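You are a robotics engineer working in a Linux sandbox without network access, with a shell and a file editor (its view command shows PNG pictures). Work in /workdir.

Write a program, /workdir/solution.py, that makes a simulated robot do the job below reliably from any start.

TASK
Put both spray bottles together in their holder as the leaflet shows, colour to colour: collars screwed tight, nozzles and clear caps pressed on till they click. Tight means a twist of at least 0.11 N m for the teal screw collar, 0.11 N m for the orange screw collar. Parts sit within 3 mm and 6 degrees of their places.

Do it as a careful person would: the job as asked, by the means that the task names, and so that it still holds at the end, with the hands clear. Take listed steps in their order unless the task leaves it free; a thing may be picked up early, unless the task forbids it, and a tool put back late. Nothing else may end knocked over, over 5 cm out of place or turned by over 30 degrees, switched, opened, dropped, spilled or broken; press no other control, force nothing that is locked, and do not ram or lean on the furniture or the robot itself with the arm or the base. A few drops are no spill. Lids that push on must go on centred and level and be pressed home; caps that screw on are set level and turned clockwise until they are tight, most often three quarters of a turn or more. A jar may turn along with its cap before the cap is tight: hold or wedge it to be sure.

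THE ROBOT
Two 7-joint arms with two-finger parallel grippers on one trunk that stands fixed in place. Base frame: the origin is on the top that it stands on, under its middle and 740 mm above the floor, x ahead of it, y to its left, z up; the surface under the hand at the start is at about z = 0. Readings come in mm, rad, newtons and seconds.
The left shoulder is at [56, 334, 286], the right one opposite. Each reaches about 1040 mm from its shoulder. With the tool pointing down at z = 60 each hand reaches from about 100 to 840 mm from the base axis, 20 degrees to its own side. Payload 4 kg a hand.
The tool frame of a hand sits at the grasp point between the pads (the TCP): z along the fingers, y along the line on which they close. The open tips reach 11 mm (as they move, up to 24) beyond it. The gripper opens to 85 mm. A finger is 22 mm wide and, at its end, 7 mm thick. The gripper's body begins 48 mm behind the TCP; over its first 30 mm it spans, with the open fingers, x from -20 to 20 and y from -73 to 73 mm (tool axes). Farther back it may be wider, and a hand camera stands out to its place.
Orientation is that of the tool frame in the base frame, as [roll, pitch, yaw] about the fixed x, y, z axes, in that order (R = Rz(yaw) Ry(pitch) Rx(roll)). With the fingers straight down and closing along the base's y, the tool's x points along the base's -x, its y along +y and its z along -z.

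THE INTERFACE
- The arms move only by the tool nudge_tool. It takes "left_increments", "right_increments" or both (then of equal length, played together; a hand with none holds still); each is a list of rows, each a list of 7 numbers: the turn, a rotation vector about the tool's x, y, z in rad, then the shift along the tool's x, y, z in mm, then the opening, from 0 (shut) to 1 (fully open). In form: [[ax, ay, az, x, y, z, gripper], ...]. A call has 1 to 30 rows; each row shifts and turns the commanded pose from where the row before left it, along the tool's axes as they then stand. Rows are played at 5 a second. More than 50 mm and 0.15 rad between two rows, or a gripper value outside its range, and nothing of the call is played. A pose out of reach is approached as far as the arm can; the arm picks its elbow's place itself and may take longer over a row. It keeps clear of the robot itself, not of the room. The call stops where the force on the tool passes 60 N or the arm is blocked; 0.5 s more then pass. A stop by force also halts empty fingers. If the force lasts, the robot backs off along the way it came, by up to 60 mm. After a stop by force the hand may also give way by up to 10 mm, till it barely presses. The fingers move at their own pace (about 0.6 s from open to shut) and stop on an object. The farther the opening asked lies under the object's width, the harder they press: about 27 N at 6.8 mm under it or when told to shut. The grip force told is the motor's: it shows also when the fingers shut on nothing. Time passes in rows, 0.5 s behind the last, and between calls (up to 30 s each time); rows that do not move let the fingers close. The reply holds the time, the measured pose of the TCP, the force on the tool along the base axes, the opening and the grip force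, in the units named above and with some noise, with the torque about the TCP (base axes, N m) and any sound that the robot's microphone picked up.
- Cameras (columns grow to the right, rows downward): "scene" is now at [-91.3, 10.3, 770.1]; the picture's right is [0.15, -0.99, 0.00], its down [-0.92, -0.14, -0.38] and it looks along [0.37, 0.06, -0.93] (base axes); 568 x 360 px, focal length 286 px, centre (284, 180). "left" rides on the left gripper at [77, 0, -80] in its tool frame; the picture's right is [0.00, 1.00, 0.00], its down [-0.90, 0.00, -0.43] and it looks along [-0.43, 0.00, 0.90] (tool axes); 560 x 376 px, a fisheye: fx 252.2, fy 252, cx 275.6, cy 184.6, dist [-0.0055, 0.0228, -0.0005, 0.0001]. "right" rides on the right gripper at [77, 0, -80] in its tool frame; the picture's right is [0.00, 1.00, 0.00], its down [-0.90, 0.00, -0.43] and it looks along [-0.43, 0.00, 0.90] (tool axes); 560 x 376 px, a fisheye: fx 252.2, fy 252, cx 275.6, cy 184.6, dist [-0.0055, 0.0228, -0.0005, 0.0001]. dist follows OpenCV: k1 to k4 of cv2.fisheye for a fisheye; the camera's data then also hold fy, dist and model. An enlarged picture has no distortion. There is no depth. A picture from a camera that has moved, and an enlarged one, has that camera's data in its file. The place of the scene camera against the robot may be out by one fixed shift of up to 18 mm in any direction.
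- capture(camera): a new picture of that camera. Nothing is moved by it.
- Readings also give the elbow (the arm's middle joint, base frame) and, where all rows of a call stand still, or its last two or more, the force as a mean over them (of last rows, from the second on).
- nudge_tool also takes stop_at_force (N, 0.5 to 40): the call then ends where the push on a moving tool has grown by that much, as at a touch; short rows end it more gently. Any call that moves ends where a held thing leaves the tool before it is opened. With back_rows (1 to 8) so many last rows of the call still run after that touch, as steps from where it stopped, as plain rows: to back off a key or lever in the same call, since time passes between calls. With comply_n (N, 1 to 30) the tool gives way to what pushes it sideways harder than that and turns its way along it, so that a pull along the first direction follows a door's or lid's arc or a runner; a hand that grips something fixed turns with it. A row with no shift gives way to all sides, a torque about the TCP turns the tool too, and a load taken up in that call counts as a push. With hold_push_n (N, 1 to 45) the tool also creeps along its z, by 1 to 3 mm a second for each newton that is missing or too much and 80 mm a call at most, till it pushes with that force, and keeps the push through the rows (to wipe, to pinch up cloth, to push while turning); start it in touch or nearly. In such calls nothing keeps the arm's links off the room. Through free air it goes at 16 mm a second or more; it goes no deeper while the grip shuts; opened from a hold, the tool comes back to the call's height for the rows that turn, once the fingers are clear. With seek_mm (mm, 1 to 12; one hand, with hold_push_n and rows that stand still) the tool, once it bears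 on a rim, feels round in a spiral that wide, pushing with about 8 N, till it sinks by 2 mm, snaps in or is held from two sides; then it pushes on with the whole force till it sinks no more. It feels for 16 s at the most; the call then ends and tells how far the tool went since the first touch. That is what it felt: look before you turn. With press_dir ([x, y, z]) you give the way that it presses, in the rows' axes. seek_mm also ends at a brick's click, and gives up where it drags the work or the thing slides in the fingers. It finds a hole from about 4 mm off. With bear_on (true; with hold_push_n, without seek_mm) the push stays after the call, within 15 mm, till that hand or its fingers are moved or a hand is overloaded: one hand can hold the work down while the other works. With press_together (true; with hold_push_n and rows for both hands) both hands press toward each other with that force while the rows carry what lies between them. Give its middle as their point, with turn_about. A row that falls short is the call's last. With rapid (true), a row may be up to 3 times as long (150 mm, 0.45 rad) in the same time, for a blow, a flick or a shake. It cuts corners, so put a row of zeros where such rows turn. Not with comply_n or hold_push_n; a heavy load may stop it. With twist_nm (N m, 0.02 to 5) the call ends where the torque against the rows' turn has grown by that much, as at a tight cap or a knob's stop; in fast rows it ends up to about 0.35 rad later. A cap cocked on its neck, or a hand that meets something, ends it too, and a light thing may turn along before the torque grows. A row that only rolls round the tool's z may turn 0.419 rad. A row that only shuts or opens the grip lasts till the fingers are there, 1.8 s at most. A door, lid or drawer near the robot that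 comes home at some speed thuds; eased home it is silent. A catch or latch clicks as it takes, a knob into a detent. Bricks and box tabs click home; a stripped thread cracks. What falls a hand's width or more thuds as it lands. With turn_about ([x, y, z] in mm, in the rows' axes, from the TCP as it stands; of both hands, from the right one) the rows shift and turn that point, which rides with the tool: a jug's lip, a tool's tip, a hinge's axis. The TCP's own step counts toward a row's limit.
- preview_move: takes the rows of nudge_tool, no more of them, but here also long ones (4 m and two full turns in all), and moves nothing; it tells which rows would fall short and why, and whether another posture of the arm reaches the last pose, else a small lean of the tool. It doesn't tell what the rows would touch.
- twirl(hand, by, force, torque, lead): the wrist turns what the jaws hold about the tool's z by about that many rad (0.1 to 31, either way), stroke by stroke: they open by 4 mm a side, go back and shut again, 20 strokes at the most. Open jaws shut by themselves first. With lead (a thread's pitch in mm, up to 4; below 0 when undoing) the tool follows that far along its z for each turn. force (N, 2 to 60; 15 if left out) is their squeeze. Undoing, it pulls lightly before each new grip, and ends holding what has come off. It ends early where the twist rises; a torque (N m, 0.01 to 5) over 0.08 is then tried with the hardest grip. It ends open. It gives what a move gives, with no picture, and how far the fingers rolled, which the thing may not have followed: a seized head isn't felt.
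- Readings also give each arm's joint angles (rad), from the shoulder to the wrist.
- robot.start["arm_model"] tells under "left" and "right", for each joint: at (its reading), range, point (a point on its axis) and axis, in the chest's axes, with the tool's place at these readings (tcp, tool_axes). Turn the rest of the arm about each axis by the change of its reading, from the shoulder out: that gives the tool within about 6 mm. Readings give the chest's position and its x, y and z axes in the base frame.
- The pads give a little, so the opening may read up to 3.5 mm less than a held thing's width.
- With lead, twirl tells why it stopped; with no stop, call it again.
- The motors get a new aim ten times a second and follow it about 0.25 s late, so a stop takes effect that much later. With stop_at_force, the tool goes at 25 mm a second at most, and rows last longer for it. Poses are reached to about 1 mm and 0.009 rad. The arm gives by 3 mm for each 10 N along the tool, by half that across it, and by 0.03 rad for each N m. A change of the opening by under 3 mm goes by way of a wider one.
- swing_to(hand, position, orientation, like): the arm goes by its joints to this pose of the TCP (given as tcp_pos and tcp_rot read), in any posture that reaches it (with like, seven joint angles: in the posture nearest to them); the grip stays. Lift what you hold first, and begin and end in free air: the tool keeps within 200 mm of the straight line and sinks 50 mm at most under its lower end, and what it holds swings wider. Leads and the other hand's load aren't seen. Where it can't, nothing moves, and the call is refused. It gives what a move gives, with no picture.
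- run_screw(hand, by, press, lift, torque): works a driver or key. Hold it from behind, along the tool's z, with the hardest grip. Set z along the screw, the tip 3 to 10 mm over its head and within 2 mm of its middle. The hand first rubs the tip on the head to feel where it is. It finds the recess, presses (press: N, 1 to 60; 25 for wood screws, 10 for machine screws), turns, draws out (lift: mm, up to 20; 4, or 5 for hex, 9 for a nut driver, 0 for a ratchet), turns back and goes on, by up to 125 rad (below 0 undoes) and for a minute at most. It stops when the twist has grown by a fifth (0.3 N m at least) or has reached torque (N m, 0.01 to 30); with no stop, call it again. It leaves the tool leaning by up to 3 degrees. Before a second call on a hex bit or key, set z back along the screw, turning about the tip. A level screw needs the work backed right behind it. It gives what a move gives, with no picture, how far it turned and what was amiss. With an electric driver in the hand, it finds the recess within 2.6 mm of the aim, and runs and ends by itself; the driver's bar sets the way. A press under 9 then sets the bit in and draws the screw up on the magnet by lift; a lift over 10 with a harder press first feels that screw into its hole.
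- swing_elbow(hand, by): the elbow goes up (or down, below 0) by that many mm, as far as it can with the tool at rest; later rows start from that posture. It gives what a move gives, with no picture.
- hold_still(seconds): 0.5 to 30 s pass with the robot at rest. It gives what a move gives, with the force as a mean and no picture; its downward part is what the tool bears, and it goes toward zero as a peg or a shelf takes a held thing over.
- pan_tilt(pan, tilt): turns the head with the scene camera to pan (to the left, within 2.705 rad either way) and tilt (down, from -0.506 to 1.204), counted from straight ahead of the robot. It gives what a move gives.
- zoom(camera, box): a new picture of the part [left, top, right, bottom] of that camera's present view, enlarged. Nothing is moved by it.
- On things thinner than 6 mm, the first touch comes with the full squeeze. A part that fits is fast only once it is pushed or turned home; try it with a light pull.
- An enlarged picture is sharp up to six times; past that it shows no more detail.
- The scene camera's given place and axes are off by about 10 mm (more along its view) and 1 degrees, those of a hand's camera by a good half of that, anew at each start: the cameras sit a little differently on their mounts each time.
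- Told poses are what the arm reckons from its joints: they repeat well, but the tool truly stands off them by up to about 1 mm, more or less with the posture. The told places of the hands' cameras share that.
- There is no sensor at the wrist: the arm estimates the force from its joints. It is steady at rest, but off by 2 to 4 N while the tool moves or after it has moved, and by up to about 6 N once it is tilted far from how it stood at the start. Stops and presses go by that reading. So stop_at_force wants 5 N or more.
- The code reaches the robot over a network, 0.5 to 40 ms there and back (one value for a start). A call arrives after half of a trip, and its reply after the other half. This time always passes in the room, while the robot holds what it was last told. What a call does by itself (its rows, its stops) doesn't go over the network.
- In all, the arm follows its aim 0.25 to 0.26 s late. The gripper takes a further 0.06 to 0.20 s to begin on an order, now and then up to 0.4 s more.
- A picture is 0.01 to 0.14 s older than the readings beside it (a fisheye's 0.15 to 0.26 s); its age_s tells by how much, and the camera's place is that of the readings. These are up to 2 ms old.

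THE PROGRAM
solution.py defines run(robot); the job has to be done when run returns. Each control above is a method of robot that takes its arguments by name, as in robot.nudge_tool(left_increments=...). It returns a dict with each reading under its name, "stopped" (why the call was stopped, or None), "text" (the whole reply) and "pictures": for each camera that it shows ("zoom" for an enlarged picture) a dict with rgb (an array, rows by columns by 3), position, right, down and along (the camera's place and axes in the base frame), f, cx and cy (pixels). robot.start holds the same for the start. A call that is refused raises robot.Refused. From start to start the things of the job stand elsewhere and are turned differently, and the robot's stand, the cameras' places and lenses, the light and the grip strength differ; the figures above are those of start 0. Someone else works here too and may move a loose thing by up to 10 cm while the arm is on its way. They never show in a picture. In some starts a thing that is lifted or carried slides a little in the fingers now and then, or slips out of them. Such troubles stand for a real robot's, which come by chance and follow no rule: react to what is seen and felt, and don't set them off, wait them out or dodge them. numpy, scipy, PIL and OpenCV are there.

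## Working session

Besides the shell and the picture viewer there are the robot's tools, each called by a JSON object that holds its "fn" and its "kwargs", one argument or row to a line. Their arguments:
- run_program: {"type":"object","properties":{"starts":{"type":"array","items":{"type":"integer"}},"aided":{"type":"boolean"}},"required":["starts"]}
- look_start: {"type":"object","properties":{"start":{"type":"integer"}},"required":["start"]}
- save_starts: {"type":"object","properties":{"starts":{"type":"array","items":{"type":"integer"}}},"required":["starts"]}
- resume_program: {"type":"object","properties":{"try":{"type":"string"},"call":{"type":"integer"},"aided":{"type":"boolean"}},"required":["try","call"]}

Start 0 reads:
time_s: 0.0
left_tcp_pos: [449.3, 306.1, 337.5]
left_tcp_rot: [-3.141, 0.002, -3.14]
left_wrist_force: [0.0, 0.0, 0.0]
left_wrist_torque: [0.0, 0.0, 0.0]
left_width: 85.2
left_grip_force: 0.1
left_joint angles: [-0.826, 0.557, -1.473, 1.52, 0.555, 1.56, 2.505]
left_elbow: [198.7, 497.1, 645.8]
right_tcp_pos: [455.2, -64.6, 258.5]
right_tcp_rot: [-3.141, 0.002, -3.142]
right_wrist_force: [0.0, 0.0, 0.0]
right_wrist_torque: [0.0, 0.0, 0.0]
right_width: 85.2
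right_grip_force: 0.0
right_joint angles: [0.346, 0.466, -0.379, 1.447, 0.176, 1.262, 2.398]
right_elbow: [237.9, -272.1, 662.9]
chest position: [0.0, -0.1, 285.7]
chest axes: [[1.0, 0.0004, 0.0], [-0.0004, 1.0, 0.0], [0.0, 0.0, 1.0]]
head pan, tilt: [0.15, 1.185]
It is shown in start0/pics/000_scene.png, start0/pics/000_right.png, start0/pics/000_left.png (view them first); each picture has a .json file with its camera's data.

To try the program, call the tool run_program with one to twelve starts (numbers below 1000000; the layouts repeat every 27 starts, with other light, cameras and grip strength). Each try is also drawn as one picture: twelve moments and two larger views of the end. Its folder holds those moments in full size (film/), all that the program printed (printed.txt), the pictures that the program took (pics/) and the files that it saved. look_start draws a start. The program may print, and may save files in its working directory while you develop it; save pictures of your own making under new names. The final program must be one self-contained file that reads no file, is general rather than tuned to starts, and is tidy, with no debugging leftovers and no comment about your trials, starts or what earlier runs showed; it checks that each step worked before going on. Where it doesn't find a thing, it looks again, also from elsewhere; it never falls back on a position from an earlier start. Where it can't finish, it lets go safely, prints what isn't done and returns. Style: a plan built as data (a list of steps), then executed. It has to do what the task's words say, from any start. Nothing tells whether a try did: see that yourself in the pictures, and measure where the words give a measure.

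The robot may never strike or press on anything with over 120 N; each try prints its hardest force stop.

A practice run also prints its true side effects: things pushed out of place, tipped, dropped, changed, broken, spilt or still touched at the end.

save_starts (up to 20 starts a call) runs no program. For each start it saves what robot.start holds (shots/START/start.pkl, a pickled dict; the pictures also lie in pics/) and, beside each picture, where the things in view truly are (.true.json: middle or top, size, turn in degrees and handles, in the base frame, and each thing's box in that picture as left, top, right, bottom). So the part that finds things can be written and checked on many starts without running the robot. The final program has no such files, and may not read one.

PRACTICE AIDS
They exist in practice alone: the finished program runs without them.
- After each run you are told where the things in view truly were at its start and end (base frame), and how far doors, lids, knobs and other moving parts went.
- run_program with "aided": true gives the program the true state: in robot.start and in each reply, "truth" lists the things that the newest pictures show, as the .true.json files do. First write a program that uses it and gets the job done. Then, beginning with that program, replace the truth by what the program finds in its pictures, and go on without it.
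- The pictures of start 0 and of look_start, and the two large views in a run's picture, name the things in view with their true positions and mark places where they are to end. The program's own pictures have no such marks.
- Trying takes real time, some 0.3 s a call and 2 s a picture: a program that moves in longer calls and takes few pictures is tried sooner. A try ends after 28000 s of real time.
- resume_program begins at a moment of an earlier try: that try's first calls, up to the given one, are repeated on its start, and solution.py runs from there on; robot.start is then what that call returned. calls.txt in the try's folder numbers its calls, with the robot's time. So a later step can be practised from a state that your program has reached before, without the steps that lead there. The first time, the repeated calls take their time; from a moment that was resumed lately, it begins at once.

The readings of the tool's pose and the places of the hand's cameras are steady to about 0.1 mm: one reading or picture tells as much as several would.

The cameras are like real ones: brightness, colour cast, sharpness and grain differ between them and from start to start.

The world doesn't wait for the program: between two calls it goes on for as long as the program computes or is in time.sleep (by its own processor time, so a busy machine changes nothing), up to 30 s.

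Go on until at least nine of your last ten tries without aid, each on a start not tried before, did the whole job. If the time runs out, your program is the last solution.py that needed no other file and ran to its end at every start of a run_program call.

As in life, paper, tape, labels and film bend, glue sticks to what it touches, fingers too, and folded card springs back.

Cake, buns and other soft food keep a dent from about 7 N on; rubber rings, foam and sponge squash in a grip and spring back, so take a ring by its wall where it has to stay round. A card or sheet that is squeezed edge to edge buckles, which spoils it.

```bash
cd /workdir; ls -laR . | head -50; cat start0/pics/*.json; nproc; free -g; python3 -c "import cv2, scipy, numpy; print(cv2.__version__, scipy.__version__, numpy.__version__)"; pip list 2>/dev/null
```

```text
.:
total 16
drwxr-xr-x  4 agent agent 4096 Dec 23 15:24 .
drwxr-xr-x 22 root  root  4096 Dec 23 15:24 ..
drwxr-xr-x  2 agent agent 4096 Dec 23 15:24 pics
drwxr-xr-x  3 agent agent 4096 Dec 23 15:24 start0

./pics:
total 8
drwxr-xr-x 2 agent agent 4096 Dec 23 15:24 .
drwxr-xr-x 4 agent agent 4096 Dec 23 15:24 ..

./start0:
total 12
drwxr-xr-x 3 agent agent 4096 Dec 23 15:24 .
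drwxr-xr-x 4 agent agent 4096 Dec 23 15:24 ..
drwxr-xr-x 2 agent agent 4096 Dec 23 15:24 pics

./start0/pics:
total 876
drwxr-xr-x 2 agent agent   4096 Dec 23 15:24 .
drwxr-xr-x 3 agent agent   4096 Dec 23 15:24 ..
-rw-r--r-- 1 agent agent    267 Jan  1  1970 000_left.json
-rw-r--r-- 1 agent agent 308774 Jan  1  1970 000_left.png
-rw-r--r-- 1 agent agent    268 Jan  1  1970 000_right.json
-rw-r--r-- 1 agent agent 256417 Jan  1  1970 000_right.png
-rw-r--r-- 1 agent agent    194 Jan  1  1970 000_scene.json
-rw-r--r-- 1 agent agent 305155 Jan  1  1970 000_scene.png
{"position": [372.8, 306.4, 418.3], "right": [-0.0038, 1.0, 0.001], "down": [0.9016, 0.003, 0.4327], "along": [0.4327, 0.0026, -0.9016], "f": 252.2, "cx": 275.6, "cy": 184.6, "fy": 252.0, "dist": [-0.0055, 0.0228, -0.0005, 0.0001], "model": "fisheye", "age_s": 0.221}{"position": [378.4, -64.4, 339.3], "right": [-0.0016, 1.0, 0.0015], "down": [0.9018, 0.0008, 0.4322], "along": [0.4322, 0.002, -0.9018], "f": 252.2, "cx": 275.6, "cy": 184.6, "fy": 252.0, "dist": [-0.0055, 0.0228, -0.0005, 0.0001], "model": "fisheye", "age_s": 0.183}{"position": [-91.3, 10.3, 770.1], "right": [0.1491, -0.9888, 0.0], "down": [-0.9162, -0.1382, -0.3761], "along": [0.3719, 0.0561, -0.9266], "f": 285.6, "cx": 284.0, "cy": 180.0, "age_s": 0.039}2
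               total        used        free      shared  buff/cache   available
Mem:               3           0           3           0           0           3
Swap:              0           0           0
4.12.0 1.16.1 2.3.5
```

View /workdir/start0/pics/000_scene.png

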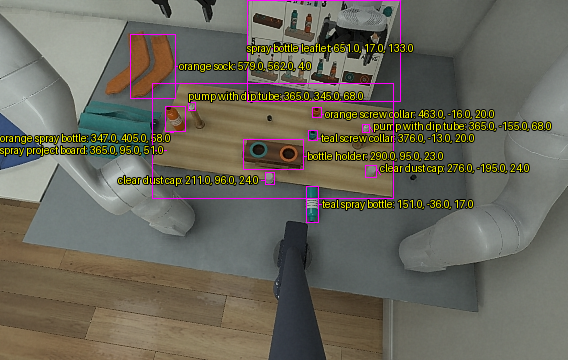

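View /workdir/start0/pics/000_right.png

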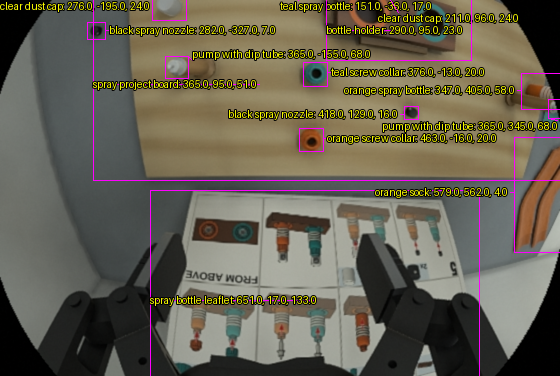

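View /workdir/start0/pics/000_left.png

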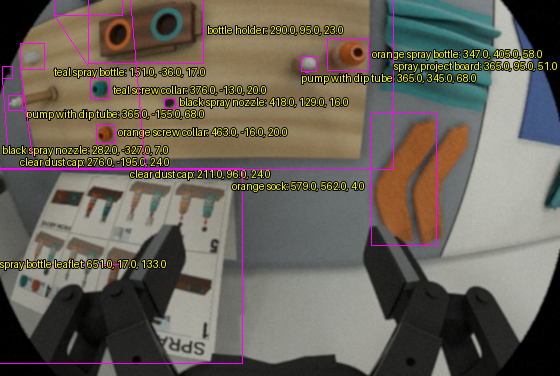

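{"fn": "save_starts", "kwargs": {
  "starts": [0,1,2,3,4,5,6,7,8,9,10,11,12,13,14,15,16,17,18,19]
}}

```text
shots/0: start.pkl, pics/000_scene.true.json, pics/000_right.true.json, pics/000_left.true.json
shots/1: start.pkl, pics/000_scene.true.json, pics/000_right.true.json, pics/000_left.true.json
shots/2: start.pkl, pics/000_scene.true.json, pics/000_right.true.json, pics/000_left.true.json
shots/3: start.pkl, pics/000_scene.true.json, pics/000_right.true.json, pics/000_left.true.json
shots/4: start.pkl, pics/000_scene.true.json, pics/000_right.true.json, pics/000_left.true.json
shots/5: start.pkl, pics/000_scene.true.json, pics/000_right.true.json, pics/000_left.true.json
shots/6: start.pkl, pics/000_scene.true.json, pics/000_right.true.json, pics/000_left.true.json
shots/7: start.pkl, pics/000_scene.true.json, pics/000_right.true.json, pics/000_left.true.json
shots/8: start.pkl, pics/000_scene.true.json, pics/000_right.true.json, pics/000_left.true.json
shots/9: start.pkl, pics/000_scene.true.json, pics/000_right.true.json, pics/000_left.true.json
shots/10: start.pkl, pics/000_scene.true.json, pics/000_right.true.json, pics/000_left.true.json
shots/11: start.pkl, pics/000_scene.true.json, pics/000_right.true.json, pics/000_left.true.json
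shots/12: start.pkl, pics/000_scene.true.json, pics/000_right.true.json, pics/000_left.true.json
shots/13: start.pkl, pics/000_scene.true.json, pics/000_right.true.json, pics/000_left.true.json
shots/14: start.pkl, pics/000_scene.true.json, pics/000_right.true.json, pics/000_left.true.json
shots/15: start.pkl, pics/000_scene.true.json, pics/000_right.true.json, pics/000_left.true.json
shots/16: start.pkl, pics/000_scene.true.json, pics/000_right.true.json, pics/000_left.true.json
shots/17: start.pkl, pics/000_scene.true.json, pics/000_right.true.json, pics/000_left.true.json
shots/18: start.pkl, pics/000_scene.true.json, pics/000_right.true.json, pics/000_left.true.json
shots/19: start.pkl, pics/000_scene.true.json, pics/000_right.true.json, pics/000_left.true.json
```

{"fn": "save_starts", "kwargs": {
  "starts": [20,21,22,23,24,25,26,27,28,29]
}}

```text
shots/20: start.pkl, pics/000_scene.true.json, pics/000_right.true.json, pics/000_left.true.json
shots/21: start.pkl, pics/000_scene.true.json, pics/000_right.true.json, pics/000_left.true.json
shots/22: start.pkl, pics/000_scene.true.json, pics/000_right.true.json, pics/000_left.true.json
shots/23: start.pkl, pics/000_scene.true.json, pics/000_right.true.json, pics/000_left.true.json
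shots/24: start.pkl, pics/000_scene.true.json, pics/000_right.true.json, pics/000_left.true.json
shots/25: start.pkl, pics/000_scene.true.json, pics/000_right.true.json, pics/000_left.true.json
shots/26: start.pkl, pics/000_scene.true.json, pics/000_right.true.json, pics/000_left.true.json
shots/27: start.pkl, pics/000_scene.true.json, pics/000_right.true.json, pics/000_left.true.json
shots/28: start.pkl, pics/000_scene.true.json, pics/000_right.true.json, pics/000_left.true.json
shots/29: start.pkl, pics/000_scene.true.json, pics/000_right.true.json, pics/000_left.true.json
```

```bash
cd /workdir; cat shots/0/pics/000_scene.true.json; echo; python3 -c "
import pickle
d=pickle.load(open('shots/0/start.pkl','rb'))
for k,v in d.items():
    if k!='pictures': print(k, repr(v))
for k,v in d['pictures'].items(): print(k,{a:(b if a!='rgb' else b.shape) for a,b in v.items()})
"
```

```text
{"time_s": 0.0, "things": [{"name": "teal spray bottle", "centre": [151.0, -36.0, 17.0], "size": [34.0, 34.0, 98.0], "yaw": 97.0, "tilt": 90, "foot_top_z": [-2.0, 36.0], "box": [306, 186, 318, 222]}, {"name": "pump with dip tube", "centre": [365.0, -155.0, 68.0], "size": [18.0, 18.0, 110.0], "yaw": -90.0, "tilt": 0, "foot_top_z": [13.0, 123.0], "box": [362, 124, 369, 132]}, {"name": "orange spray bottle", "centre": [347.0, 405.0, 58.0], "size": [34.0, 34.0, 98.0], "yaw": 104.0, "tilt": 0, "foot_top_z": [9.0, 107.0], "box": [165, 106, 185, 131]}, {"name": "pump with dip tube", "centre": [365.0, 345.0, 68.0], "size": [18.0, 18.0, 110.0], "yaw": -90.0, "tilt": 0, "foot_top_z": [13.0, 123.0], "box": [188, 102, 195, 110]}, {"name": "teal screw collar", "centre": [376.0, -13.0, 20.0], "size": [28.0, 28.0, 22.0], "yaw": 79.0, "tilt": 0, "foot_top_z": [9.0, 31.0], "box": [308, 130, 317, 140]}, {"name":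 "black spray nozzle", "centre": [282.0, -327.0, 7.0], "size": [15.0, 15.0, 13.0], "yaw": 129.0, "tilt": 0, "foot_top_z": [0.0, 13.0]}, {"name": "clear dust cap", "centre": [276.0, -195.0, 24.0], "size": [25.0, 25.0, 30.0], "yaw": -80.0, "tilt": 0, "foot_top_z": [9.0, 39.0], "box": [365, 165, 376, 177]}, {"name": "orange screw collar", "centre": [463.0, -16.0, 20.0], "size": [28.0, 28.0, 22.0], "yaw": 148.0, "tilt": 0, "foot_top_z": [9.0, 31.0], "box": [312, 107, 321, 117]}, {"name": "black spray nozzle", "centre": [418.0, 129.0, 16.0], "size": [15.0, 15.0, 13.0], "yaw": -48.0, "tilt": 0, "foot_top_z": [9.0, 22.0]}, {"name": "clear dust cap", "centre": [211.0, 96.0, 24.0], "size": [25.0, 25.0, 30.0], "yaw": 6.0, "tilt": 0, "foot_top_z": [9.0, 39.0], "box": [265, 172, 274, 184]}, {"name": "spray bottle leaflet", "centre": [651.0, 17.0, 133.0], "size": [420.0, 193.0, 265.0], "yaw": -93.0, "tilt": 0, "foot_top_z": [0.0, 265.0], "box": [247, 0, 400, 101]}, {"name": "spray project board", "centre": [365.0, 95.0, 51.0], "size": [720.0, 310.0, 101.0], "yaw": -90.0, "tilt": 0, "foot_top_z": [0.0, 101.0], "box": [152, 83, 393, 198]}, {"name": "bottle holder", "centre": [290.0, 95.0, 23.0], "size": [170.0, 64.0, 28.0], "yaw": -90.0, "tilt": 0, "foot_top_z": [9.0, 37.0], "box": [243, 139, 303, 169]}, {"name": "orange sock", "centre": [579.0, 562.0, 4.0], "corners": [[439.0, 603.0, 5.0], [450.0, 557.0, 5.0], [731.0, 569.0, 6.0], [704.0, 620.0, 7.0]], "top_z": 12.0, "own_corners": [[437.0, 599.0, 5.0], [571.0, 497.0, 5.0], [731.0, 569.0, 6.0], [704.0, 620.0, 7.0]], "lies_open": 1.0, "neck": [550.0, 567.0, 1.0], "box": [130, 34, 175, 98]}]}
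stopped None
text 'time_s: 0.0\nleft_tcp_pos: [449.3, 306.1, 337.5]\nleft_tcp_rot: [-3.141, 0.002, -3.14]\nleft_wrist_force: [0.0, 0.0, 0.0]\nleft_wrist_torque: [0.0, 0.0, 0.0]\nleft_width: 85.2\nleft_grip_force: 0.1\nleft_joint angles: [-0.826, 0.557, -1.473, 1.52, 0.555, 1.56, 2.505]\nleft_elbow: [198.7, 497.1, 645.8]\nright_tcp_pos: [455.2, -64.6, 258.5]\nright_tcp_rot: [-3.141, 0.002, -3.142]\nright_wrist_force: [0.0, 0.0, 0.0]\nright_wrist_torque: [0.0, 0.0, 0.0]\nright_width: 85.2\nright_grip_force: 0.0\nright_joint angles: [0.346, 0.466, -0.379, 1.447, 0.176, 1.262, 2.398]\nright_elbow: [237.9, -272.1, 662.9]\nchest position: [0.0, -0.1, 285.7]\nchest axes: [[1.0, 0.0004, 0.0], [-0.0004, 1.0, 0.0], [0.0, 0.0, 1.0]]\nhead pan, tilt: [0.15, 1.185]'
time_s 0.0
left_tcp_pos [449.3, 306.1, 337.5]
left_tcp_rot [-3.141, 0.002, -3.14]
left_wrist_force [0.0, 0.0, 0.0]
left_wrist_torque [0.0, 0.0, 0.0]
left_width 85.2
left_grip_force 0.1
left_joint angles [-0.826, 0.557, -1.473, 1.52, 0.555, 1.56, 2.505]
left_elbow [198.7, 497.1, 645.8]
right_tcp_pos [455.2, -64.6, 258.5]
right_tcp_rot [-3.141, 0.002, -3.142]
right_wrist_force [0.0, 0.0, 0.0]
right_wrist_torque [0.0, 0.0, 0.0]
right_width 85.2
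right_grip_force 0.0
right_joint angles [0.346, 0.466, -0.379, 1.447, 0.176, 1.262, 2.398]
right_elbow [237.9, -272.1, 662.9]
chest position [0.0, -0.1, 285.7]
chest axes [[1.0, 0.0004, 0.0], [-0.0004, 1.0, 0.0], [0.0, 0.0, 1.0]]
head pan, tilt [0.15, 1.185]
arm_model {'left': {'at': [-0.82554, 0.55763, -1.47288, 1.52001, 0.55536, 1.56032, 2.50507], 'range': [[-3.05433, 3.05433], [-2.19911, 2.19911], [-3.05433, 3.05433], [0.03491, 2.53073], [-3.05433, 3.05433], [-2.04204, 2.04204], [-3.05433, 3.05433]], 'point': [[60.0, 330.0, -128.3], [56.0, 333.6, 0.0], [126.9, 419.8, 178.5], [199.2, 497.2, 360.4], [363.7, 369.1, 362.0], [448.9, 306.1, 361.1], [449.1, 305.9, 193.6]], 'axis': [[0.0, 0.0, -1.0], [-0.7349, 0.6782, 0.0], [0.3589, 0.3889, 0.8485], [0.5009, 0.6868, -0.5266], [0.8048, -0.5935, -0.0085], [0.5935, 0.8048, 0.0006], [0.0019, -0.0007, -1.0]], 'slides': [False, False, False, False, False, False, False], 'tcp': [449.4, 305.8, 51.6], 'tool_axes': [[-1.0, -0.0011, -0.0019], [-0.0011, 1.0, -0.0007], [0.0019, -0.0007, -1.0]]}, 'right': {'at': [0.3461, 0.4667, -0.37909, 1.44601, 0.17715, 1.26152, 2.39826], 'range': [[-3.05433, 3.05433], [-2.19911, 2.19911], [-3.05433, 3.05433], [0.03491, 2.53073], [-3.05433, 3.05433], [-2.04204, 2.04204], [-3.05433, 3.05433]], 'point': [[60.0, -330.0, -128.3], [61.8, -335.1, 0.0], [153.0, -308.9, 187.9], [238.1, -272.0, 376.9], [380.5, -133.0, 314.6], [454.8, -64.6, 282.5], [454.9, -64.6, 115.0]], 'axis': [[0.0, 0.0, 1.0], [-0.3392, 0.9407, 0.0], [-0.4233, -0.1526, -0.8931], [-0.6261, 0.7618, 0.1665], [-0.7025, -0.6437, 0.3036], [-0.6759, 0.737, -0.0014], [-0.0015, 0.0005, 1.0]], 'slides': [False, False, False, False, False, False, False], 'tcp': [455.1, -64.7, -27.0], 'tool_axes': [[-1.0, 0.0011, -0.0015], [0.0011, 1.0, -0.0005], [0.0015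, -0.0005, -1.0]]}}
scene {'position': array([-91.3,  10.3, 770.1]), 'right': array([ 0.1491, -0.9888,  0.    ]), 'down': array([-0.9162, -0.1382, -0.3761]), 'along': array([ 0.3719,  0.0561, -0.9266]), 'f': 285.6, 'cx': 284.0, 'cy': 180.0, 'age_s': 0.039, 'rgb': (360, 568, 3)}
right {'position': array([378.4, -64.4, 339.3]), 'right': array([-0.0016,  1.    ,  0.0015]), 'down': array([9.018e-01, 8.000e-04, 4.322e-01]), 'along': array([ 0.4322,  0.002 , -0.9018]), 'f': 252.2, 'cx': 275.6, 'cy': 184.6, 'fy': 252.0, 'dist': array([-0.0055,  0.0228, -0.0005,  0.0001]), 'model': 'fisheye', 'age_s': 0.183, 'rgb': (376, 560, 3)}
left {'position': array([372.8, 306.4, 418.3]), 'right': array([-0.0038,  1.    ,  0.001 ]), 'down': array([0.9016, 0.003 , 0.4327]), 'along': array([ 0.4327,  0.0026, -0.9016]), 'f': 252.2, 'cx': 275.6, 'cy': 184.6, 'fy': 252.0, 'dist': array([-0.0055,  0.0228, -0.0005,  0.0001]), 'model': 'fisheye', 'age_s': 0.221, 'rgb': (376, 560, 3)}
```

```bash
cd /workdir; mkdir -p tmp; cat > tools_montage.py <<'E'
import sys, cv2, numpy as np
def montage(files, cols, out, scale=1.0, labels=None):
    ims=[cv2.imread(f) if isinstance(f,str) else f for f in files]
    h=max(i.shape[0] for i in ims); w=max(i.shape[1] for i in ims)
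    rows=(len(ims)+cols-1)//cols
    M=np.zeros((rows*h,cols*w,3),np.uint8)
    for k,i in enumerate(ims):
        i=i.copy()
        if labels: cv2.putText(i,str(labels[k]),(4,16),0,0.55,(0,255,255),1,cv2.LINE_AA)
        M[(k//cols)*h:(k//cols)*h+i.shape[0],(k%cols)*w:(k%cols)*w+i.shape[1]]=i
    if scale!=1: M=cv2.resize(M,None,fx=scale,fy=scale,interpolation=cv2.INTER_CUBIC if scale>1 else cv2.INTER_AREA)
    cv2.imwrite(out,M)
if __name__=='__main__':
    out=sys.argv[1]; cols=int(sys.argv[2]); sc=float(sys.argv[3]); f=sys.argv[4:]
    montage(f,cols,out,sc,[x.split('/')[-1][:-4] for x in f])
E
python3 -c "
from tools_montage import *
montage([f'shots/{i}/pics/000_scene.png' for i in range(0,9)],3,'tmp/m0.png',1,list(range(0,9)))
montage([f'shots/{i}/pics/000_scene.png' for i in range(9,18)],3,'tmp/m1.png',1,list(range(9,18)))
montage([f'shots/{i}/pics/000_scene.png' for i in range(18,27)],3,'tmp/m2.png',1,list(range(18,27)))
"
```

```text
(no output)
```

View /workdir/tmp/m0.png

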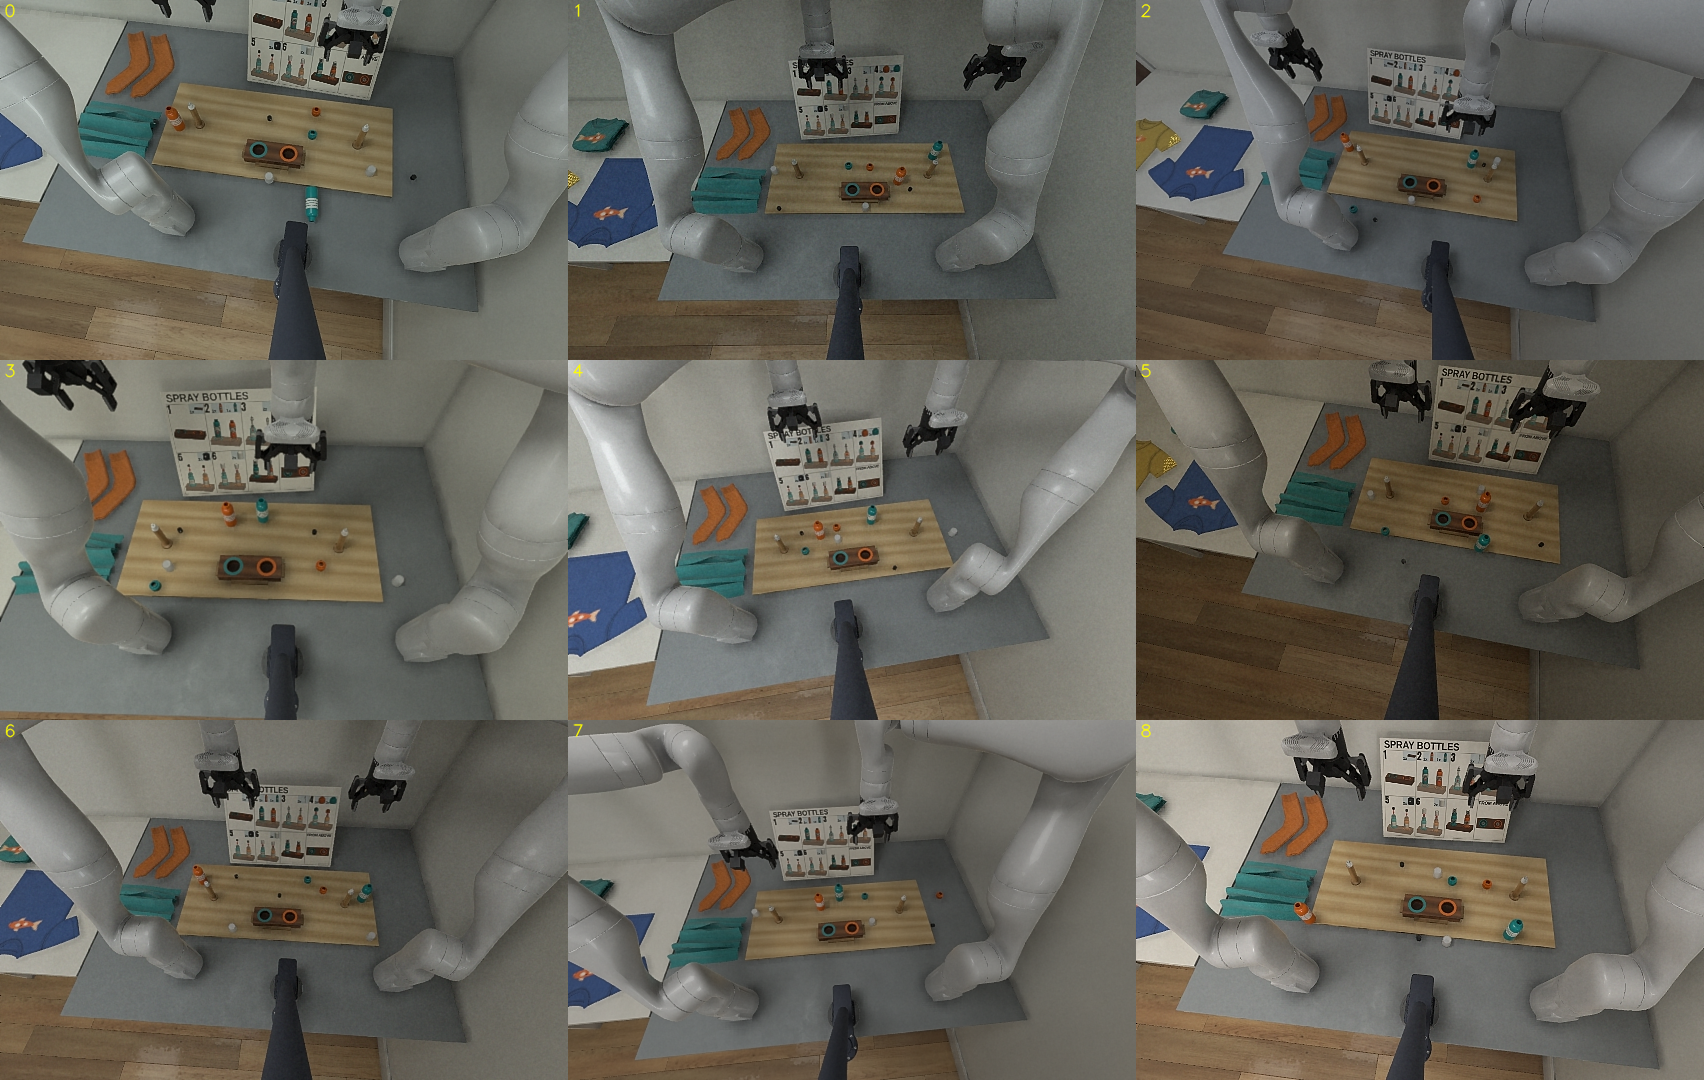

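```bash
cd /workdir; cat > tools_truth.py <<'E'
import json,glob
def truth(s):
    T={}
    for c in ('scene','right','left'):
        for t in json.load(open(f'/workdir/shots/{s}/pics/000_{c}.true.json'))['things']:
            T[(t['name'],tuple(t['centre']))]=t
    return list(T.values())
E
python3 -c "
from tools_truth import *
import pickle
ab={'teal spray bottle':'tB','orange spray bottle':'oB','pump with dip tube':'P','teal screw collar':'tC','orange screw collar':'oC','black spray nozzle':'N','clear dust cap':'D','spray bottle leaflet':'L','spray project board':'Bd','bottle holder':'H'}
others=set()
for s in range(30):
    T=truth(s)
    o=[]
    for t in sorted(T,key=lambda t:ab.get(t['name'],'zz')):
        if t['name'] in ab:
            c=t['centre']; o.append(f\"{ab[t['name']]}({c[0]:.0f},{c[1]:.0f},{c[2]:.0f}\"+(f\" T{t['tilt']}\" if t['tilt'] else '')+(f\" y{t['yaw']:.0f}\" if t['tilt'] or ab[t['name']] in ('H','L') else '')+')')
        else: others.add(t['name'])
    print(s,' '.join(o))
print(others)
for s in range(30):
    d=pickle.load(open(f'shots/{s}/start.pkl','rb'))
    print(s,d['left_tcp_pos'],d['right_tcp_pos'],d['head pan, tilt'],d['pictures']['scene']['position'],d['pictures']['scene']['f'],d['pictures']['left']['f'],d['chest position'])
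"
```

```text
0 Bd(365,95,51) D(276,-195,24) D(211,96,24) H(290,95,23 y-90) L(651,17,133 y-93) N(282,-327,7) N(418,129,16) P(365,-155,68) P(365,345,68) oB(347,405,58) oC(463,-16,20) tB(151,-36,17 T90 y97) tC(376,-13,20)
1 Bd(365,-55,51) D(227,-56,24) D(380,291,24) H(290,-55,23 y-90) L(656,5,133 y-85) N(301,-227,16) N(226,253,16) P(365,-305,68) P(365,195,68) oB(335,-184,58) oC(397,-80,20) tB(449,-336,58) tC(403,4,20)
2 Bd(365,95,51) D(444,-186,24) D(224,122,24) H(290,95,23 y-90) L(657,172,133 y-94) N(425,-138,16) N(134,241,7) P(365,-155,68) P(365,345,68) oB(420,426,58) oC(270,-116,20) tB(419,-86,58) tC(160,330,11)
3 Bd(315,95,51) D(218,-310,15) D(241,322,24) H(240,95,23 y-90) L(603,130,133 y-85) N(364,-85,16) N(359,314,16) P(315,-155,68) P(315,345,68) oB(393,166,58) oC(255,-100,20) tB(409,70,58) tC(185,347,20)
4 Bd(315,-55,51) D(296,-456,15) D(325,-9,24) H(240,-55,23 y-90) L(603,-13,133 y-87) N(183,-198,16) N(375,126,16) P(315,-305,68) P(315,195,68) oB(354,55,58) oC(379,-11,20) tB(393,-150,58) tC(295,115,20)
5 Bd(365,-55,51) D(437,-129,24) D(344,259,24) H(290,-55,23 y-90) L(652,-125,133 y-90) N(264,-349,16) N(127,95,7) P(365,-305,68) P(365,195,68) oB(368,-137,58) oC(372,-8,20) tB(218,-145,58) tC(217,177,20)
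6 Bd(315,45,51) D(188,-284,24) D(190,200,24) H(240,45,23 y-90) L(585,54,133 y-89) N(336,44,16) N(413,223,16) P(315,-205,68) P(315,295,68) oB(383,350,58) oC(368,-124,20) tB(342,-270,58) tC(413,-63,20)
7 Bd(365,-5,51) D(316,-132,24) D(400,339,24) H(290,-5,23 y-90) L(667,33,133 y-91) N(286,-376,7 T90 y-4) N(415,273,16) P(365,-255,68) P(365,245,68) oB(408,71,58) oC(424,-446,11) tB(447,-10,58) tC(444,-119,20)
8 Bd(365,-5,51) D(195,-56,15) D(415,-11,24) H(290,-5,23 y-90) L(661,-17,133 y-88) N(198,24,7) N(440,107,16) P(365,-255,68) P(365,245,68) oB(220,352,58) oC(393,-169,20) tB(234,-233,58) tC(394,-60,20)
9 Bd(365,45,51) D(408,-71,24) D(423,194,24) H(290,45,23 y-90) L(656,140,133 y-89) N(229,-309,16) N(259,184,16) P(365,-205,68) P(365,295,68) oB(273,-81,58) oC(357,-303,20) tB(337,-140,58) tC(442,76,20)
10 Bd(315,95,51) D(379,-109,24) D(133,281,13 T90 y-91) H(240,95,23 y-90) L(599,110,133 y-90) N(337,172,16) N(268,478,7 T180 y153) P(315,-155,68) P(315,345,68) oB(302,399,58) oC(406,34,20) tB(349,-7,58) tC(126,-19,11)
11 Bd(365,145,51) D(306,-131,24) D(197,384,15) H(290,145,23 y-90) L(650,100,133 y-94) N(462,87,16) N(188,299,7) P(365,-105,68) P(365,395,68) oB(423,341,58) oC(441,-28,20) tB(252,-282,17 T90 y2) tC(428,179,20)
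12 Bd(365,-5,51) D(371,-173,24) D(222,14,24) H(290,-5,23 y-90) L(637,41,133 y-91) N(427,65,16) N(225,150,16) P(365,-255,68) P(365,245,68) oB(421,-30,58) oC(459,-177,20) tB(218,-212,58) tC(407,198,20)
13 Bd(365,-55,51) D(350,-372,24) D(366,235,24) H(290,-55,23 y-90) L(653,-34,133 y-94) N(311,-398,16) N(428,-81,16) P(365,-305,68) P(365,195,68) oB(460,123,58) oC(360,-144,20) tB(161,-321,17 T90 y-90) tC(221,99,20)
14 Bd(315,95,51) D(333,6,24) D(360,444,24) H(240,95,23 y-90) L(604,112,133 y-92) N(358,-164,16) N(175,207,16) P(315,-155,68) P(315,345,68) oB(207,276,58) oC(249,-255,20) tB(356,-206,58) tC(147,66,16 T22 y-85)
15 Bd(315,-5,51) D(206,-360,24) D(346,317,24) H(240,-5,23 y-90) L(588,-47,133 y-90) N(276,-337,16) N(130,-48,7) P(315,-255,68) P(315,245,68) oB(349,170,58) oC(311,-197,20) tB(175,-11,58) tC(307,-69,20)
16 Bd(365,145,51) D(446,23,24) D(370,231,24) H(290,145,23 y-90) L(659,128,133 y-89) N(408,125,16) N(181,182,7) P(365,-105,68) P(365,395,68) oB(436,427,58) oC(421,-35,20) tB(228,-31,58) tC(330,502,20)
17 Bd(365,145,51) D(329,-240,12 T90 y171) D(260,483,24) H(290,145,23 y-90) L(658,198,133 y-91) N(197,-53,7) N(378,248,16) P(365,-105,68) P(365,395,68) oB(183,207,49) oC(427,47,20) tB(285,13,58) tC(308,268,20)
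18 Bd(365,45,51) D(342,-127,24) D(239,387,24) H(290,45,23 y-90) L(652,-45,133 y-85) N(159,98,7) N(425,247,16) P(365,-205,68) P(365,295,68) oB(364,386,58) oC(442,115,20) tB(263,-170,58) tC(443,16,20)
19 Bd(365,-5,51) D(248,-281,24) D(404,314,24) H(290,-5,23 y-90) L(665,-55,133 y-90) N(409,48,16) N(213,-7,16) P(365,-255,68) P(365,245,68) oB(451,202,58) oC(451,-66,20) tB(453,66,58) tC(451,-116,20)
20 Bd(365,-55,51) D(277,-234,24) D(219,200,24) H(290,-55,23 y-90) L(644,-31,133 y-89) N(412,-443,7) N(365,29,16) P(365,-305,68) P(365,195,68) oB(414,158,58) oC(198,-209,16 T24 y157) tB(212,8,58) tC(412,19,20)
21 Bd(315,95,51) D(209,-243,24) D(381,137,24) H(240,95,23 y-90) L(591,112,133 y-90) N(219,-109,16) N(297,289,16) P(315,-155,68) P(315,345,68) oB(342,206,58) oC(166,7,20) tB(371,-6,58) tC(381,275,20)
22 Bd(365,-5,51) D(375,-48,24) D(338,337,24) H(290,-5,23 y-90) L(671,-10,133 y-90) N(227,-364,16) N(445,280,16) P(365,-255,68) P(365,245,68) oB(237,332,58) oC(311,-133,20) tB(379,-340,58) tC(242,145,20)
23 Bd(365,45,51) D(382,-246,24) D(306,252,24) H(290,45,23 y-90) L(653,-1,133 y-94) N(347,-19,16) N(257,300,16) P(365,-205,68) P(365,295,68) oB(396,255,58) oC(195,59,15 T20 y-177) tB(438,-75,58) tC(201,141,17 T31 y-140)
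24 Bd(315,-5,51) D(363,-270,24) D(355,273,24) H(240,-5,23 y-90) L(600,-64,133 y-88) N(231,-340,16) N(145,112,7) P(315,-255,68) P(315,245,68) oB(370,-132,58) oC(300,-168,20) tB(400,150,58) tC(311,73,20)
25 Bd(315,45,51) D(360,-279,24) D(83,213,15) H(240,45,23 y-90) L(606,33,133 y-91) N(282,-330,7) N(270,186,16) P(315,-205,68) P(315,295,68) oB(162,198,58) oC(183,-264,20) tB(283,-164,58) tC(341,-87,20)
26 Bd(365,45,51) D(297,-79,24) D(446,271,24) H(290,45,23 y-90) L(651,-24,133 y-94) N(220,-196,16) N(321,400,16) P(365,-205,68) P(365,295,68) oB(361,348,58) oC(362,99,20) tB(175,-360,49) tC(414,-33,20)
27 Bd(365,95,51) D(276,-195,24) D(211,96,24) H(290,95,23 y-90) L(651,16,133 y-93) N(282,-327,7) N(418,129,16) P(365,-155,68) P(365,345,68) oB(347,405,58) oC(463,-16,20) tB(151,-36,17 T90 y97) tC(376,-13,20)
28 Bd(365,-55,51) D(227,-56,24) D(380,291,24) H(290,-55,23 y-90) L(656,5,133 y-85) N(301,-227,16) N(226,253,16) P(365,-305,68) P(365,195,68) oB(335,-184,58) oC(397,-80,20) tB(449,-336,58) tC(403,4,20)
29 Bd(365,95,51) D(444,-186,24) D(224,122,24) H(290,95,23 y-90) L(657,171,133 y-94) N(425,-138,16) N(134,241,7) P(365,-155,68) P(365,345,68) oB(420,426,58) oC(270,-116,20) tB(419,-86,58) tC(160,330,11)
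{'orange sock', 'teal tea towel'}
0 [449.3, 306.1, 337.5] [455.2, -64.6, 258.5] [0.15, 1.185] [-91.3  10.3 770.1] 285.6 252.2 [0.0, -0.1, 285.7]
1 [537.8, 76.5, 285.2] [499.7, -401.2, 315.4] [-0.003, 1.07] [-7.890e+01 -3.000e-01  7.788e+02] 227.1 252.2 [-0.1, 0.0, 285.8]
2 [492.2, 515.4, 301.1] [375.5, -23.4, 263.6] [0.178, 1.082] [-81.4  14.1 777.8] 221.9 252.2 [0.0, 0.2, 285.9]
3 [466.3, 419.0, 359.6] [376.3, -6.2, 280.7] [0.007, 1.079] [-7.980e+01  6.000e-01  7.781e+02] 294.8 252.2 [-0.1, -0.1, 286.1]
4 [538.9, 69.8, 313.1] [447.8, -307.7, 285.3] [-0.148, 1.08] [-80.8 -12.  778.1] 229.1 252.2 [0.0, 0.0, 285.8]
5 [437.5, 142.3, 300.0] [420.4, -186.7, 323.3] [0.188, 1.201] [-93.3  12.8 769.2] 238.6 252.2 [-0.1, -0.0, 285.8]
6 [427.0, 169.4, 354.0] [495.9, -223.2, 305.1] [0.047, 1.086] [-80.6   3.7 777.5] 230.5 252.2 [0.0, -0.2, 285.9]
7 [400.6, 226.2, 297.3] [442.3, -124.8, 333.6] [-0.077, 1.002] [-72.9  -6.7 784.6] 212.6 252.2 [0.2, -0.1, 285.8]
8 [403.3, 221.0, 332.9] [443.9, -121.4, 297.5] [0.096, 1.094] [-81.7   7.5 776.9] 282.8 252.2 [0.0, 0.2, 285.8]
9 [428.2, 167.4, 286.3] [405.9, -216.3, 354.0] [0.281, 1.141] [-89.   20.5 773.2] 224.0 252.2 [0.1, 0.0, 285.8]
10 [429.9, 456.6, 302.3] [374.5, 28.0, 328.0] [0.215, 1.148] [-88.4  15.7 772.8] 280.4 252.2 [-0.2, 0.1, 285.9]
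11 [516.7, 487.4, 300.5] [375.8, -21.1, 263.4] [0.129, 1.049] [-77.8  10.6 780.5] 279.8 252.2 [0.1, 0.1, 285.9]
12 [361.9, 101.7, 359.2] [431.2, -159.2, 322.9] [0.112, 1.096] [-82.1   8.7 776.7] 252.3 252.2 [0.1, -0.1, 285.6]
13 [541.1, 48.6, 297.2] [480.7, -451.9, 340.4] [0.007, 0.97] [-6.980e+01  5.000e-01  7.874e+02] 216.8 252.2 [0.1, -0.0, 285.9]
14 [444.4, 313.0, 357.8] [377.0, -4.9, 361.4] [-0.019, 1.122] [-84.1  -1.5 774.7] 213.0 252.2 [-0.1, 0.0, 285.7]
15 [455.1, 68.1, 363.3] [421.7, -343.1, 331.1] [0.152, 1.014] [-74.8  12.9 783.4] 290.6 252.2 [-0.0, -0.1, 285.7]
16 [416.9, 522.4, 326.3] [372.1, 56.4, 283.2] [0.349, 1.025] [-79.8  29.1 782.6] 214.0 252.2 [-0.0, 0.1, 285.7]
17 [473.6, 525.0, 331.1] [372.8, -49.1, 340.1] [0.129, 1.105] [-82.9  10.  776.1] 223.9 252.2 [-0.1, -0.1, 285.7]
18 [440.6, 319.0, 300.5] [373.7, -43.8, 300.7] [0.454, 1.124] [-92.   33.2 774.5] 247.4 252.2 [-0.0, -0.0, 285.8]
19 [443.9, 120.5, 315.1] [463.4, -284.8, 292.3] [0.201, 1.044] [-78.1  16.7 781.1] 221.8 252.2 [0.0, 0.1, 285.8]
20 [419.7, 187.2, 290.8] [500.7, -211.8, 296.6] [-0.305, 0.949] [-72.2 -27.6 789.3] 220.6 252.2 [-0.0, 0.1, 285.7]
21 [518.8, 441.7, 329.0] [375.4, -23.4, 259.8] [0.449, 0.998] [-80.9  38.  785. ] 236.9 252.2 [0.1, -0.1, 285.9]
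22 [503.5, 374.5, 283.4] [445.3, -114.5, 272.1] [0.021, 1.086] [-80.4   1.7 777.6] 256.0 252.2 [0.2, -0.0, 285.9]
23 [504.3, 337.0, 276.1] [373.7, -41.6, 344.5] [0.36, 0.977] [-76.1  31.5 786.7] 289.9 252.2 [0.0, 0.0, 285.9]
24 [440.8, 132.5, 266.0] [429.8, -163.6, 316.2] [-0.337, 1.196] [-95.5 -22.7 769.4] 256.1 252.2 [-0.1, -0.1, 285.9]
25 [435.0, 147.4, 354.8] [475.5, -263.7, 305.5] [-0.274, 1.178] [-92.4 -19.  770.7] 255.7 252.2 [0.0, -0.1, 285.7]
26 [467.0, 277.8, 321.6] [446.2, -113.3, 306.7] [0.063, 1.11] [-83.    4.8 775.7] 252.7 252.2 [0.1, -0.1, 285.8]
27 [452.8, 300.8, 280.9] [451.1, -89.5, 312.1] [-0.122, 1.201] [-92.6  -8.2 769.1] 263.7 252.2 [0.2, 0.1, 285.8]
28 [454.4, 71.5, 363.8] [468.8, -276.3, 262.1] [-0.052, 1.038] [-76.1  -4.3 781.4] 258.1 252.2 [0.1, 0.1, 285.6]
29 [410.9, 527.6, 303.6] [374.3, 37.8, 277.9] [0.173, 1.08] [-81.1  13.8 778. ] 255.1 252.2 [-0.0, 0.0, 285.8]
```

```bash
cd /workdir; cat > solution.py <<'E'
import numpy as np, cv2, time
from scipy.spatial.transform import Rotation as Rot
def run(robot):
    r=robot.start
    print(r.get('truth'))
    r=robot.nudge_tool(right_increments=[[0,0,0,10,-45,-10,1]]*6)
    print(r['text']); print(r.keys(), r['pictures'].keys())
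    r=robot.pan_tilt(pan=0.02,tilt=0.72)
    print(r['text']); print(r.keys(), r['pictures'].keys())
    r=robot.capture(camera='scene')
    print(r['text'])
    p=r['pictures']['scene']
    def px(P):
        d=np.array(P)-p['position']; return p['cx']+p['f']*d@p['right']/(d@p['along']), p['cy']+p['f']*d@p['down']/(d@p['along'])
    u,v=px([651,17,133])
    for box in ([u-80,v-55,u+80,v+55],[u-75,v-50,u,v],[u,v-50,u+75,v],[u-75,v,u,v+50],[u,v,u+75,v+50]):
        z=robot.zoom(camera='scene',box=[int(b) for b in box])
        print(z['text']); q=z['pictures']['zoom']; print({k:(v if k!='rgb' else v.shape) for k,v in q.items()})
    z=robot.zoom(camera='left',box=[280,20,380,90])
    print(z['text']); q=z['pictures']['zoom']; print({k:(v if k!='rgb' else v.shape) for k,v in q.items()})
E
```

```text
(no output)
```

{"fn": "run_program", "kwargs": {
  "starts": [0],
  "aided": true
}}

```text
start 0: the program ran to its end; ended at 4 s after 9 calls; force stops 0; side effects: none; picture: runs/003_start0/film.png
truly, at the start (base frame, mm): teal spray bottle middle [151.0, -36.0, 17.0], turned 97.0 degrees; pump with dip tube middle [365.0, -155.0, 68.0], turned -90.0 degrees; orange spray bottle middle [347.0, 405.0, 58.0], turned 104.0 degrees; pump with dip tube middle [365.0, 345.0, 68.0], turned -90.0 degrees; teal screw collar middle [376.0, -13.0, 20.0], turned 79.0 degrees; black spray nozzle middle [282.0, -327.0, 7.0], turned 129.0 degrees; clear dust cap middle [276.0, -195.0, 24.0], turned -80.0 degrees; orange screw collar middle [463.0, -16.0, 20.0], turned 148.0 degrees; black spray nozzle middle [418.0, 129.0, 16.0], turned -48.0 degrees; clear dust cap middle [211.0, 96.0, 24.0], turned 6.0 degrees; spray bottle leaflet middle [651.0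, 17.0, 133.0], turned -93.0 degrees; spray project board middle [365.0, 95.0, 51.0], turned -90.0 degrees; bottle holder middle [290.0, 95.0, 23.0], turned -90.0 degrees; orange sock middle [579.0, 562.0, 4.0], its own corners (two of the hem, then the upper outer ends) [[437.0, 599.0, 5.0], [571.0, 497.0, 5.0], [731.0, 569.0, 6.0], [704.0, 620.0, 7.0]], the middle of its top edge [550.0, 567.0, 1.0], 100% lying open
truly, at the end (base frame, mm): teal spray bottle middle [151.0, -36.0, 17.0], turned 97.0 degrees; pump with dip tube middle [365.0, -155.0, 68.0], turned -90.0 degrees; orange spray bottle middle [347.0, 405.0, 58.0], turned 104.0 degrees; pump with dip tube middle [365.0, 345.0, 68.0], turned -90.0 degrees; teal screw collar middle [376.0, -13.0, 20.0], turned 79.0 degrees; black spray nozzle middle [282.0, -327.0, 7.0], turned 129.0 degrees; clear dust cap middle [276.0, -195.0, 24.0], turned -80.0 degrees; orange screw collar middle [463.0, -16.0, 20.0], turned 148.0 degrees; black spray nozzle middle [418.0, 129.0, 16.0], turned -48.0 degrees; clear dust cap middle [211.0, 96.0, 24.0], turned 6.0 degrees; spray project board middle [365.0, 95.0, 51.0], turned -90.0 degrees; bottle holder middle [290.0, 95.0, 23.0], turned -90.0 degrees; spray bottle leaflet middle [651.0, 17.0, 133.0], turned -93.0 degrees; orange sock middle [579.0, 562.0, 4.0], its own corners (two of the hem, then the upper outer ends) [[437.0, 599.0, 5.0], [571.0, 497.0, 5.0], [731.0, 569.0, 6.0], [704.0, 620.0, 7.0]], the middle of its top edge [550.0, 567.0, 1.0], 100% lying open
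7, 0.17]
right_width: 85.2
right_grip_force: 0.2
right_joint angles: [-0.703, 0.12, -0.764, 1.73, 0.087, 1.325, 3.061]
right_elbow: [91.1, -364.9, 704.2]
chest position: [0.0, -0.1, 285.7]
chest axes: [[1.0, 0.0, 0.0], [0.0, 1.0, 0.0], [0.0, 0.0, 1.0]]
head pan, tilt: [0.019, 0.721]
dict_keys(['stopped', 'text', 'time_s', 'left_tcp_pos', 'left_tcp_rot', 'left_wrist_force', 'left_wrist_torque', 'left_width', 'left_grip_force', 'left_joint angles', 'left_elbow', 'right_tcp_pos', 'right_tcp_rot', 'right_wrist_force', 'right_wrist_torque', 'right_width', 'right_grip_force', 'right_joint angles', 'right_elbow', 'chest position', 'chest axes', 'head pan, tilt', 'truth', 'pictures']) dict_keys([])
taken
3.27 times; it has an f, cx and cy of its own
{'position': array([-51. ,   2.2, 812.3]), 'right': array([ 0.0197, -0.9998,  0.    ]), 'down': array([-0.6595, -0.013 , -0.7515]), 'along': array([ 0.7514,  0.0148, -0.6597]), 'f': 934.8, 'cx': 287.3, 'cy': 137.5, 'age_s': 0.025, 'rgb': (360, 568, 3)}
7.20 times; it has an f, cx and cy of its own
{'position': array([-51. ,   2.2, 812.3]), 'right': array([ 0.0197, -0.9998,  0.    ]), 'down': array([-0.6595, -0.013 , -0.7516]), 'along': array([ 0.7514,  0.0148, -0.6597]), 'f': 2056.6, 'cx': 561.2, 'cy': 266.4, 'age_s': 0.035, 'rgb': (360, 568, 3)}
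7.20 times; it has an f, cx and cy of its own
{'position': array([-51. ,   2.2, 812.3]), 'right': array([ 0.0197, -0.9998,  0.    ]), 'down': array([-0.6595, -0.013 , -0.7516]), 'along': array([ 0.7514,  0.0148, -0.6597]), 'f': 2056.6, 'cx': 21.2, 'cy': 266.4, 'age_s': 0.045, 'rgb': (360, 568, 3)}
7.20 times; it has an f, cx and cy of its own
{'position': array([-51. ,   2.2, 812.3]), 'right': array([ 0.0197, -0.9998,  0.    ]), 'down': array([-0.6595, -0.013 , -0.7516]), 'along': array([ 0.7514,  0.0148, -0.6597]), 'f': 2056.6, 'cx': 561.2, 'cy': -93.6, 'age_s': 0.032, 'rgb': (360, 568, 3)}
7.20 times; it has an f, cx and cy of its own
{'position': array([-51. ,   2.2, 812.3]), 'right': array([ 0.0197, -0.9998,  0.    ]), 'down': array([-0.6595, -0.013 , -0.7516]), 'along': array([ 0.7514,  0.0148, -0.6596]), 'f': 2056.6, 'cx': 21.2, 'cy': -93.6, 'age_s': 0.042, 'rgb': (360, 568, 3)}
4.44 times; it has an f, cx and cy of its own
{'position': array([372.8, 306.4, 418.3]), 'right': array([-0.0039,  1.    ,  0.0011]), 'down': array([0.9015, 0.003 , 0.4327]), 'along': array([ 0.4327,  0.0026, -0.9015]), 'f': 1119.9, 'cx': -20.9, 'cy': 959.1, 'age_s': 0.235, 'rgb': (560, 560, 3)}
```

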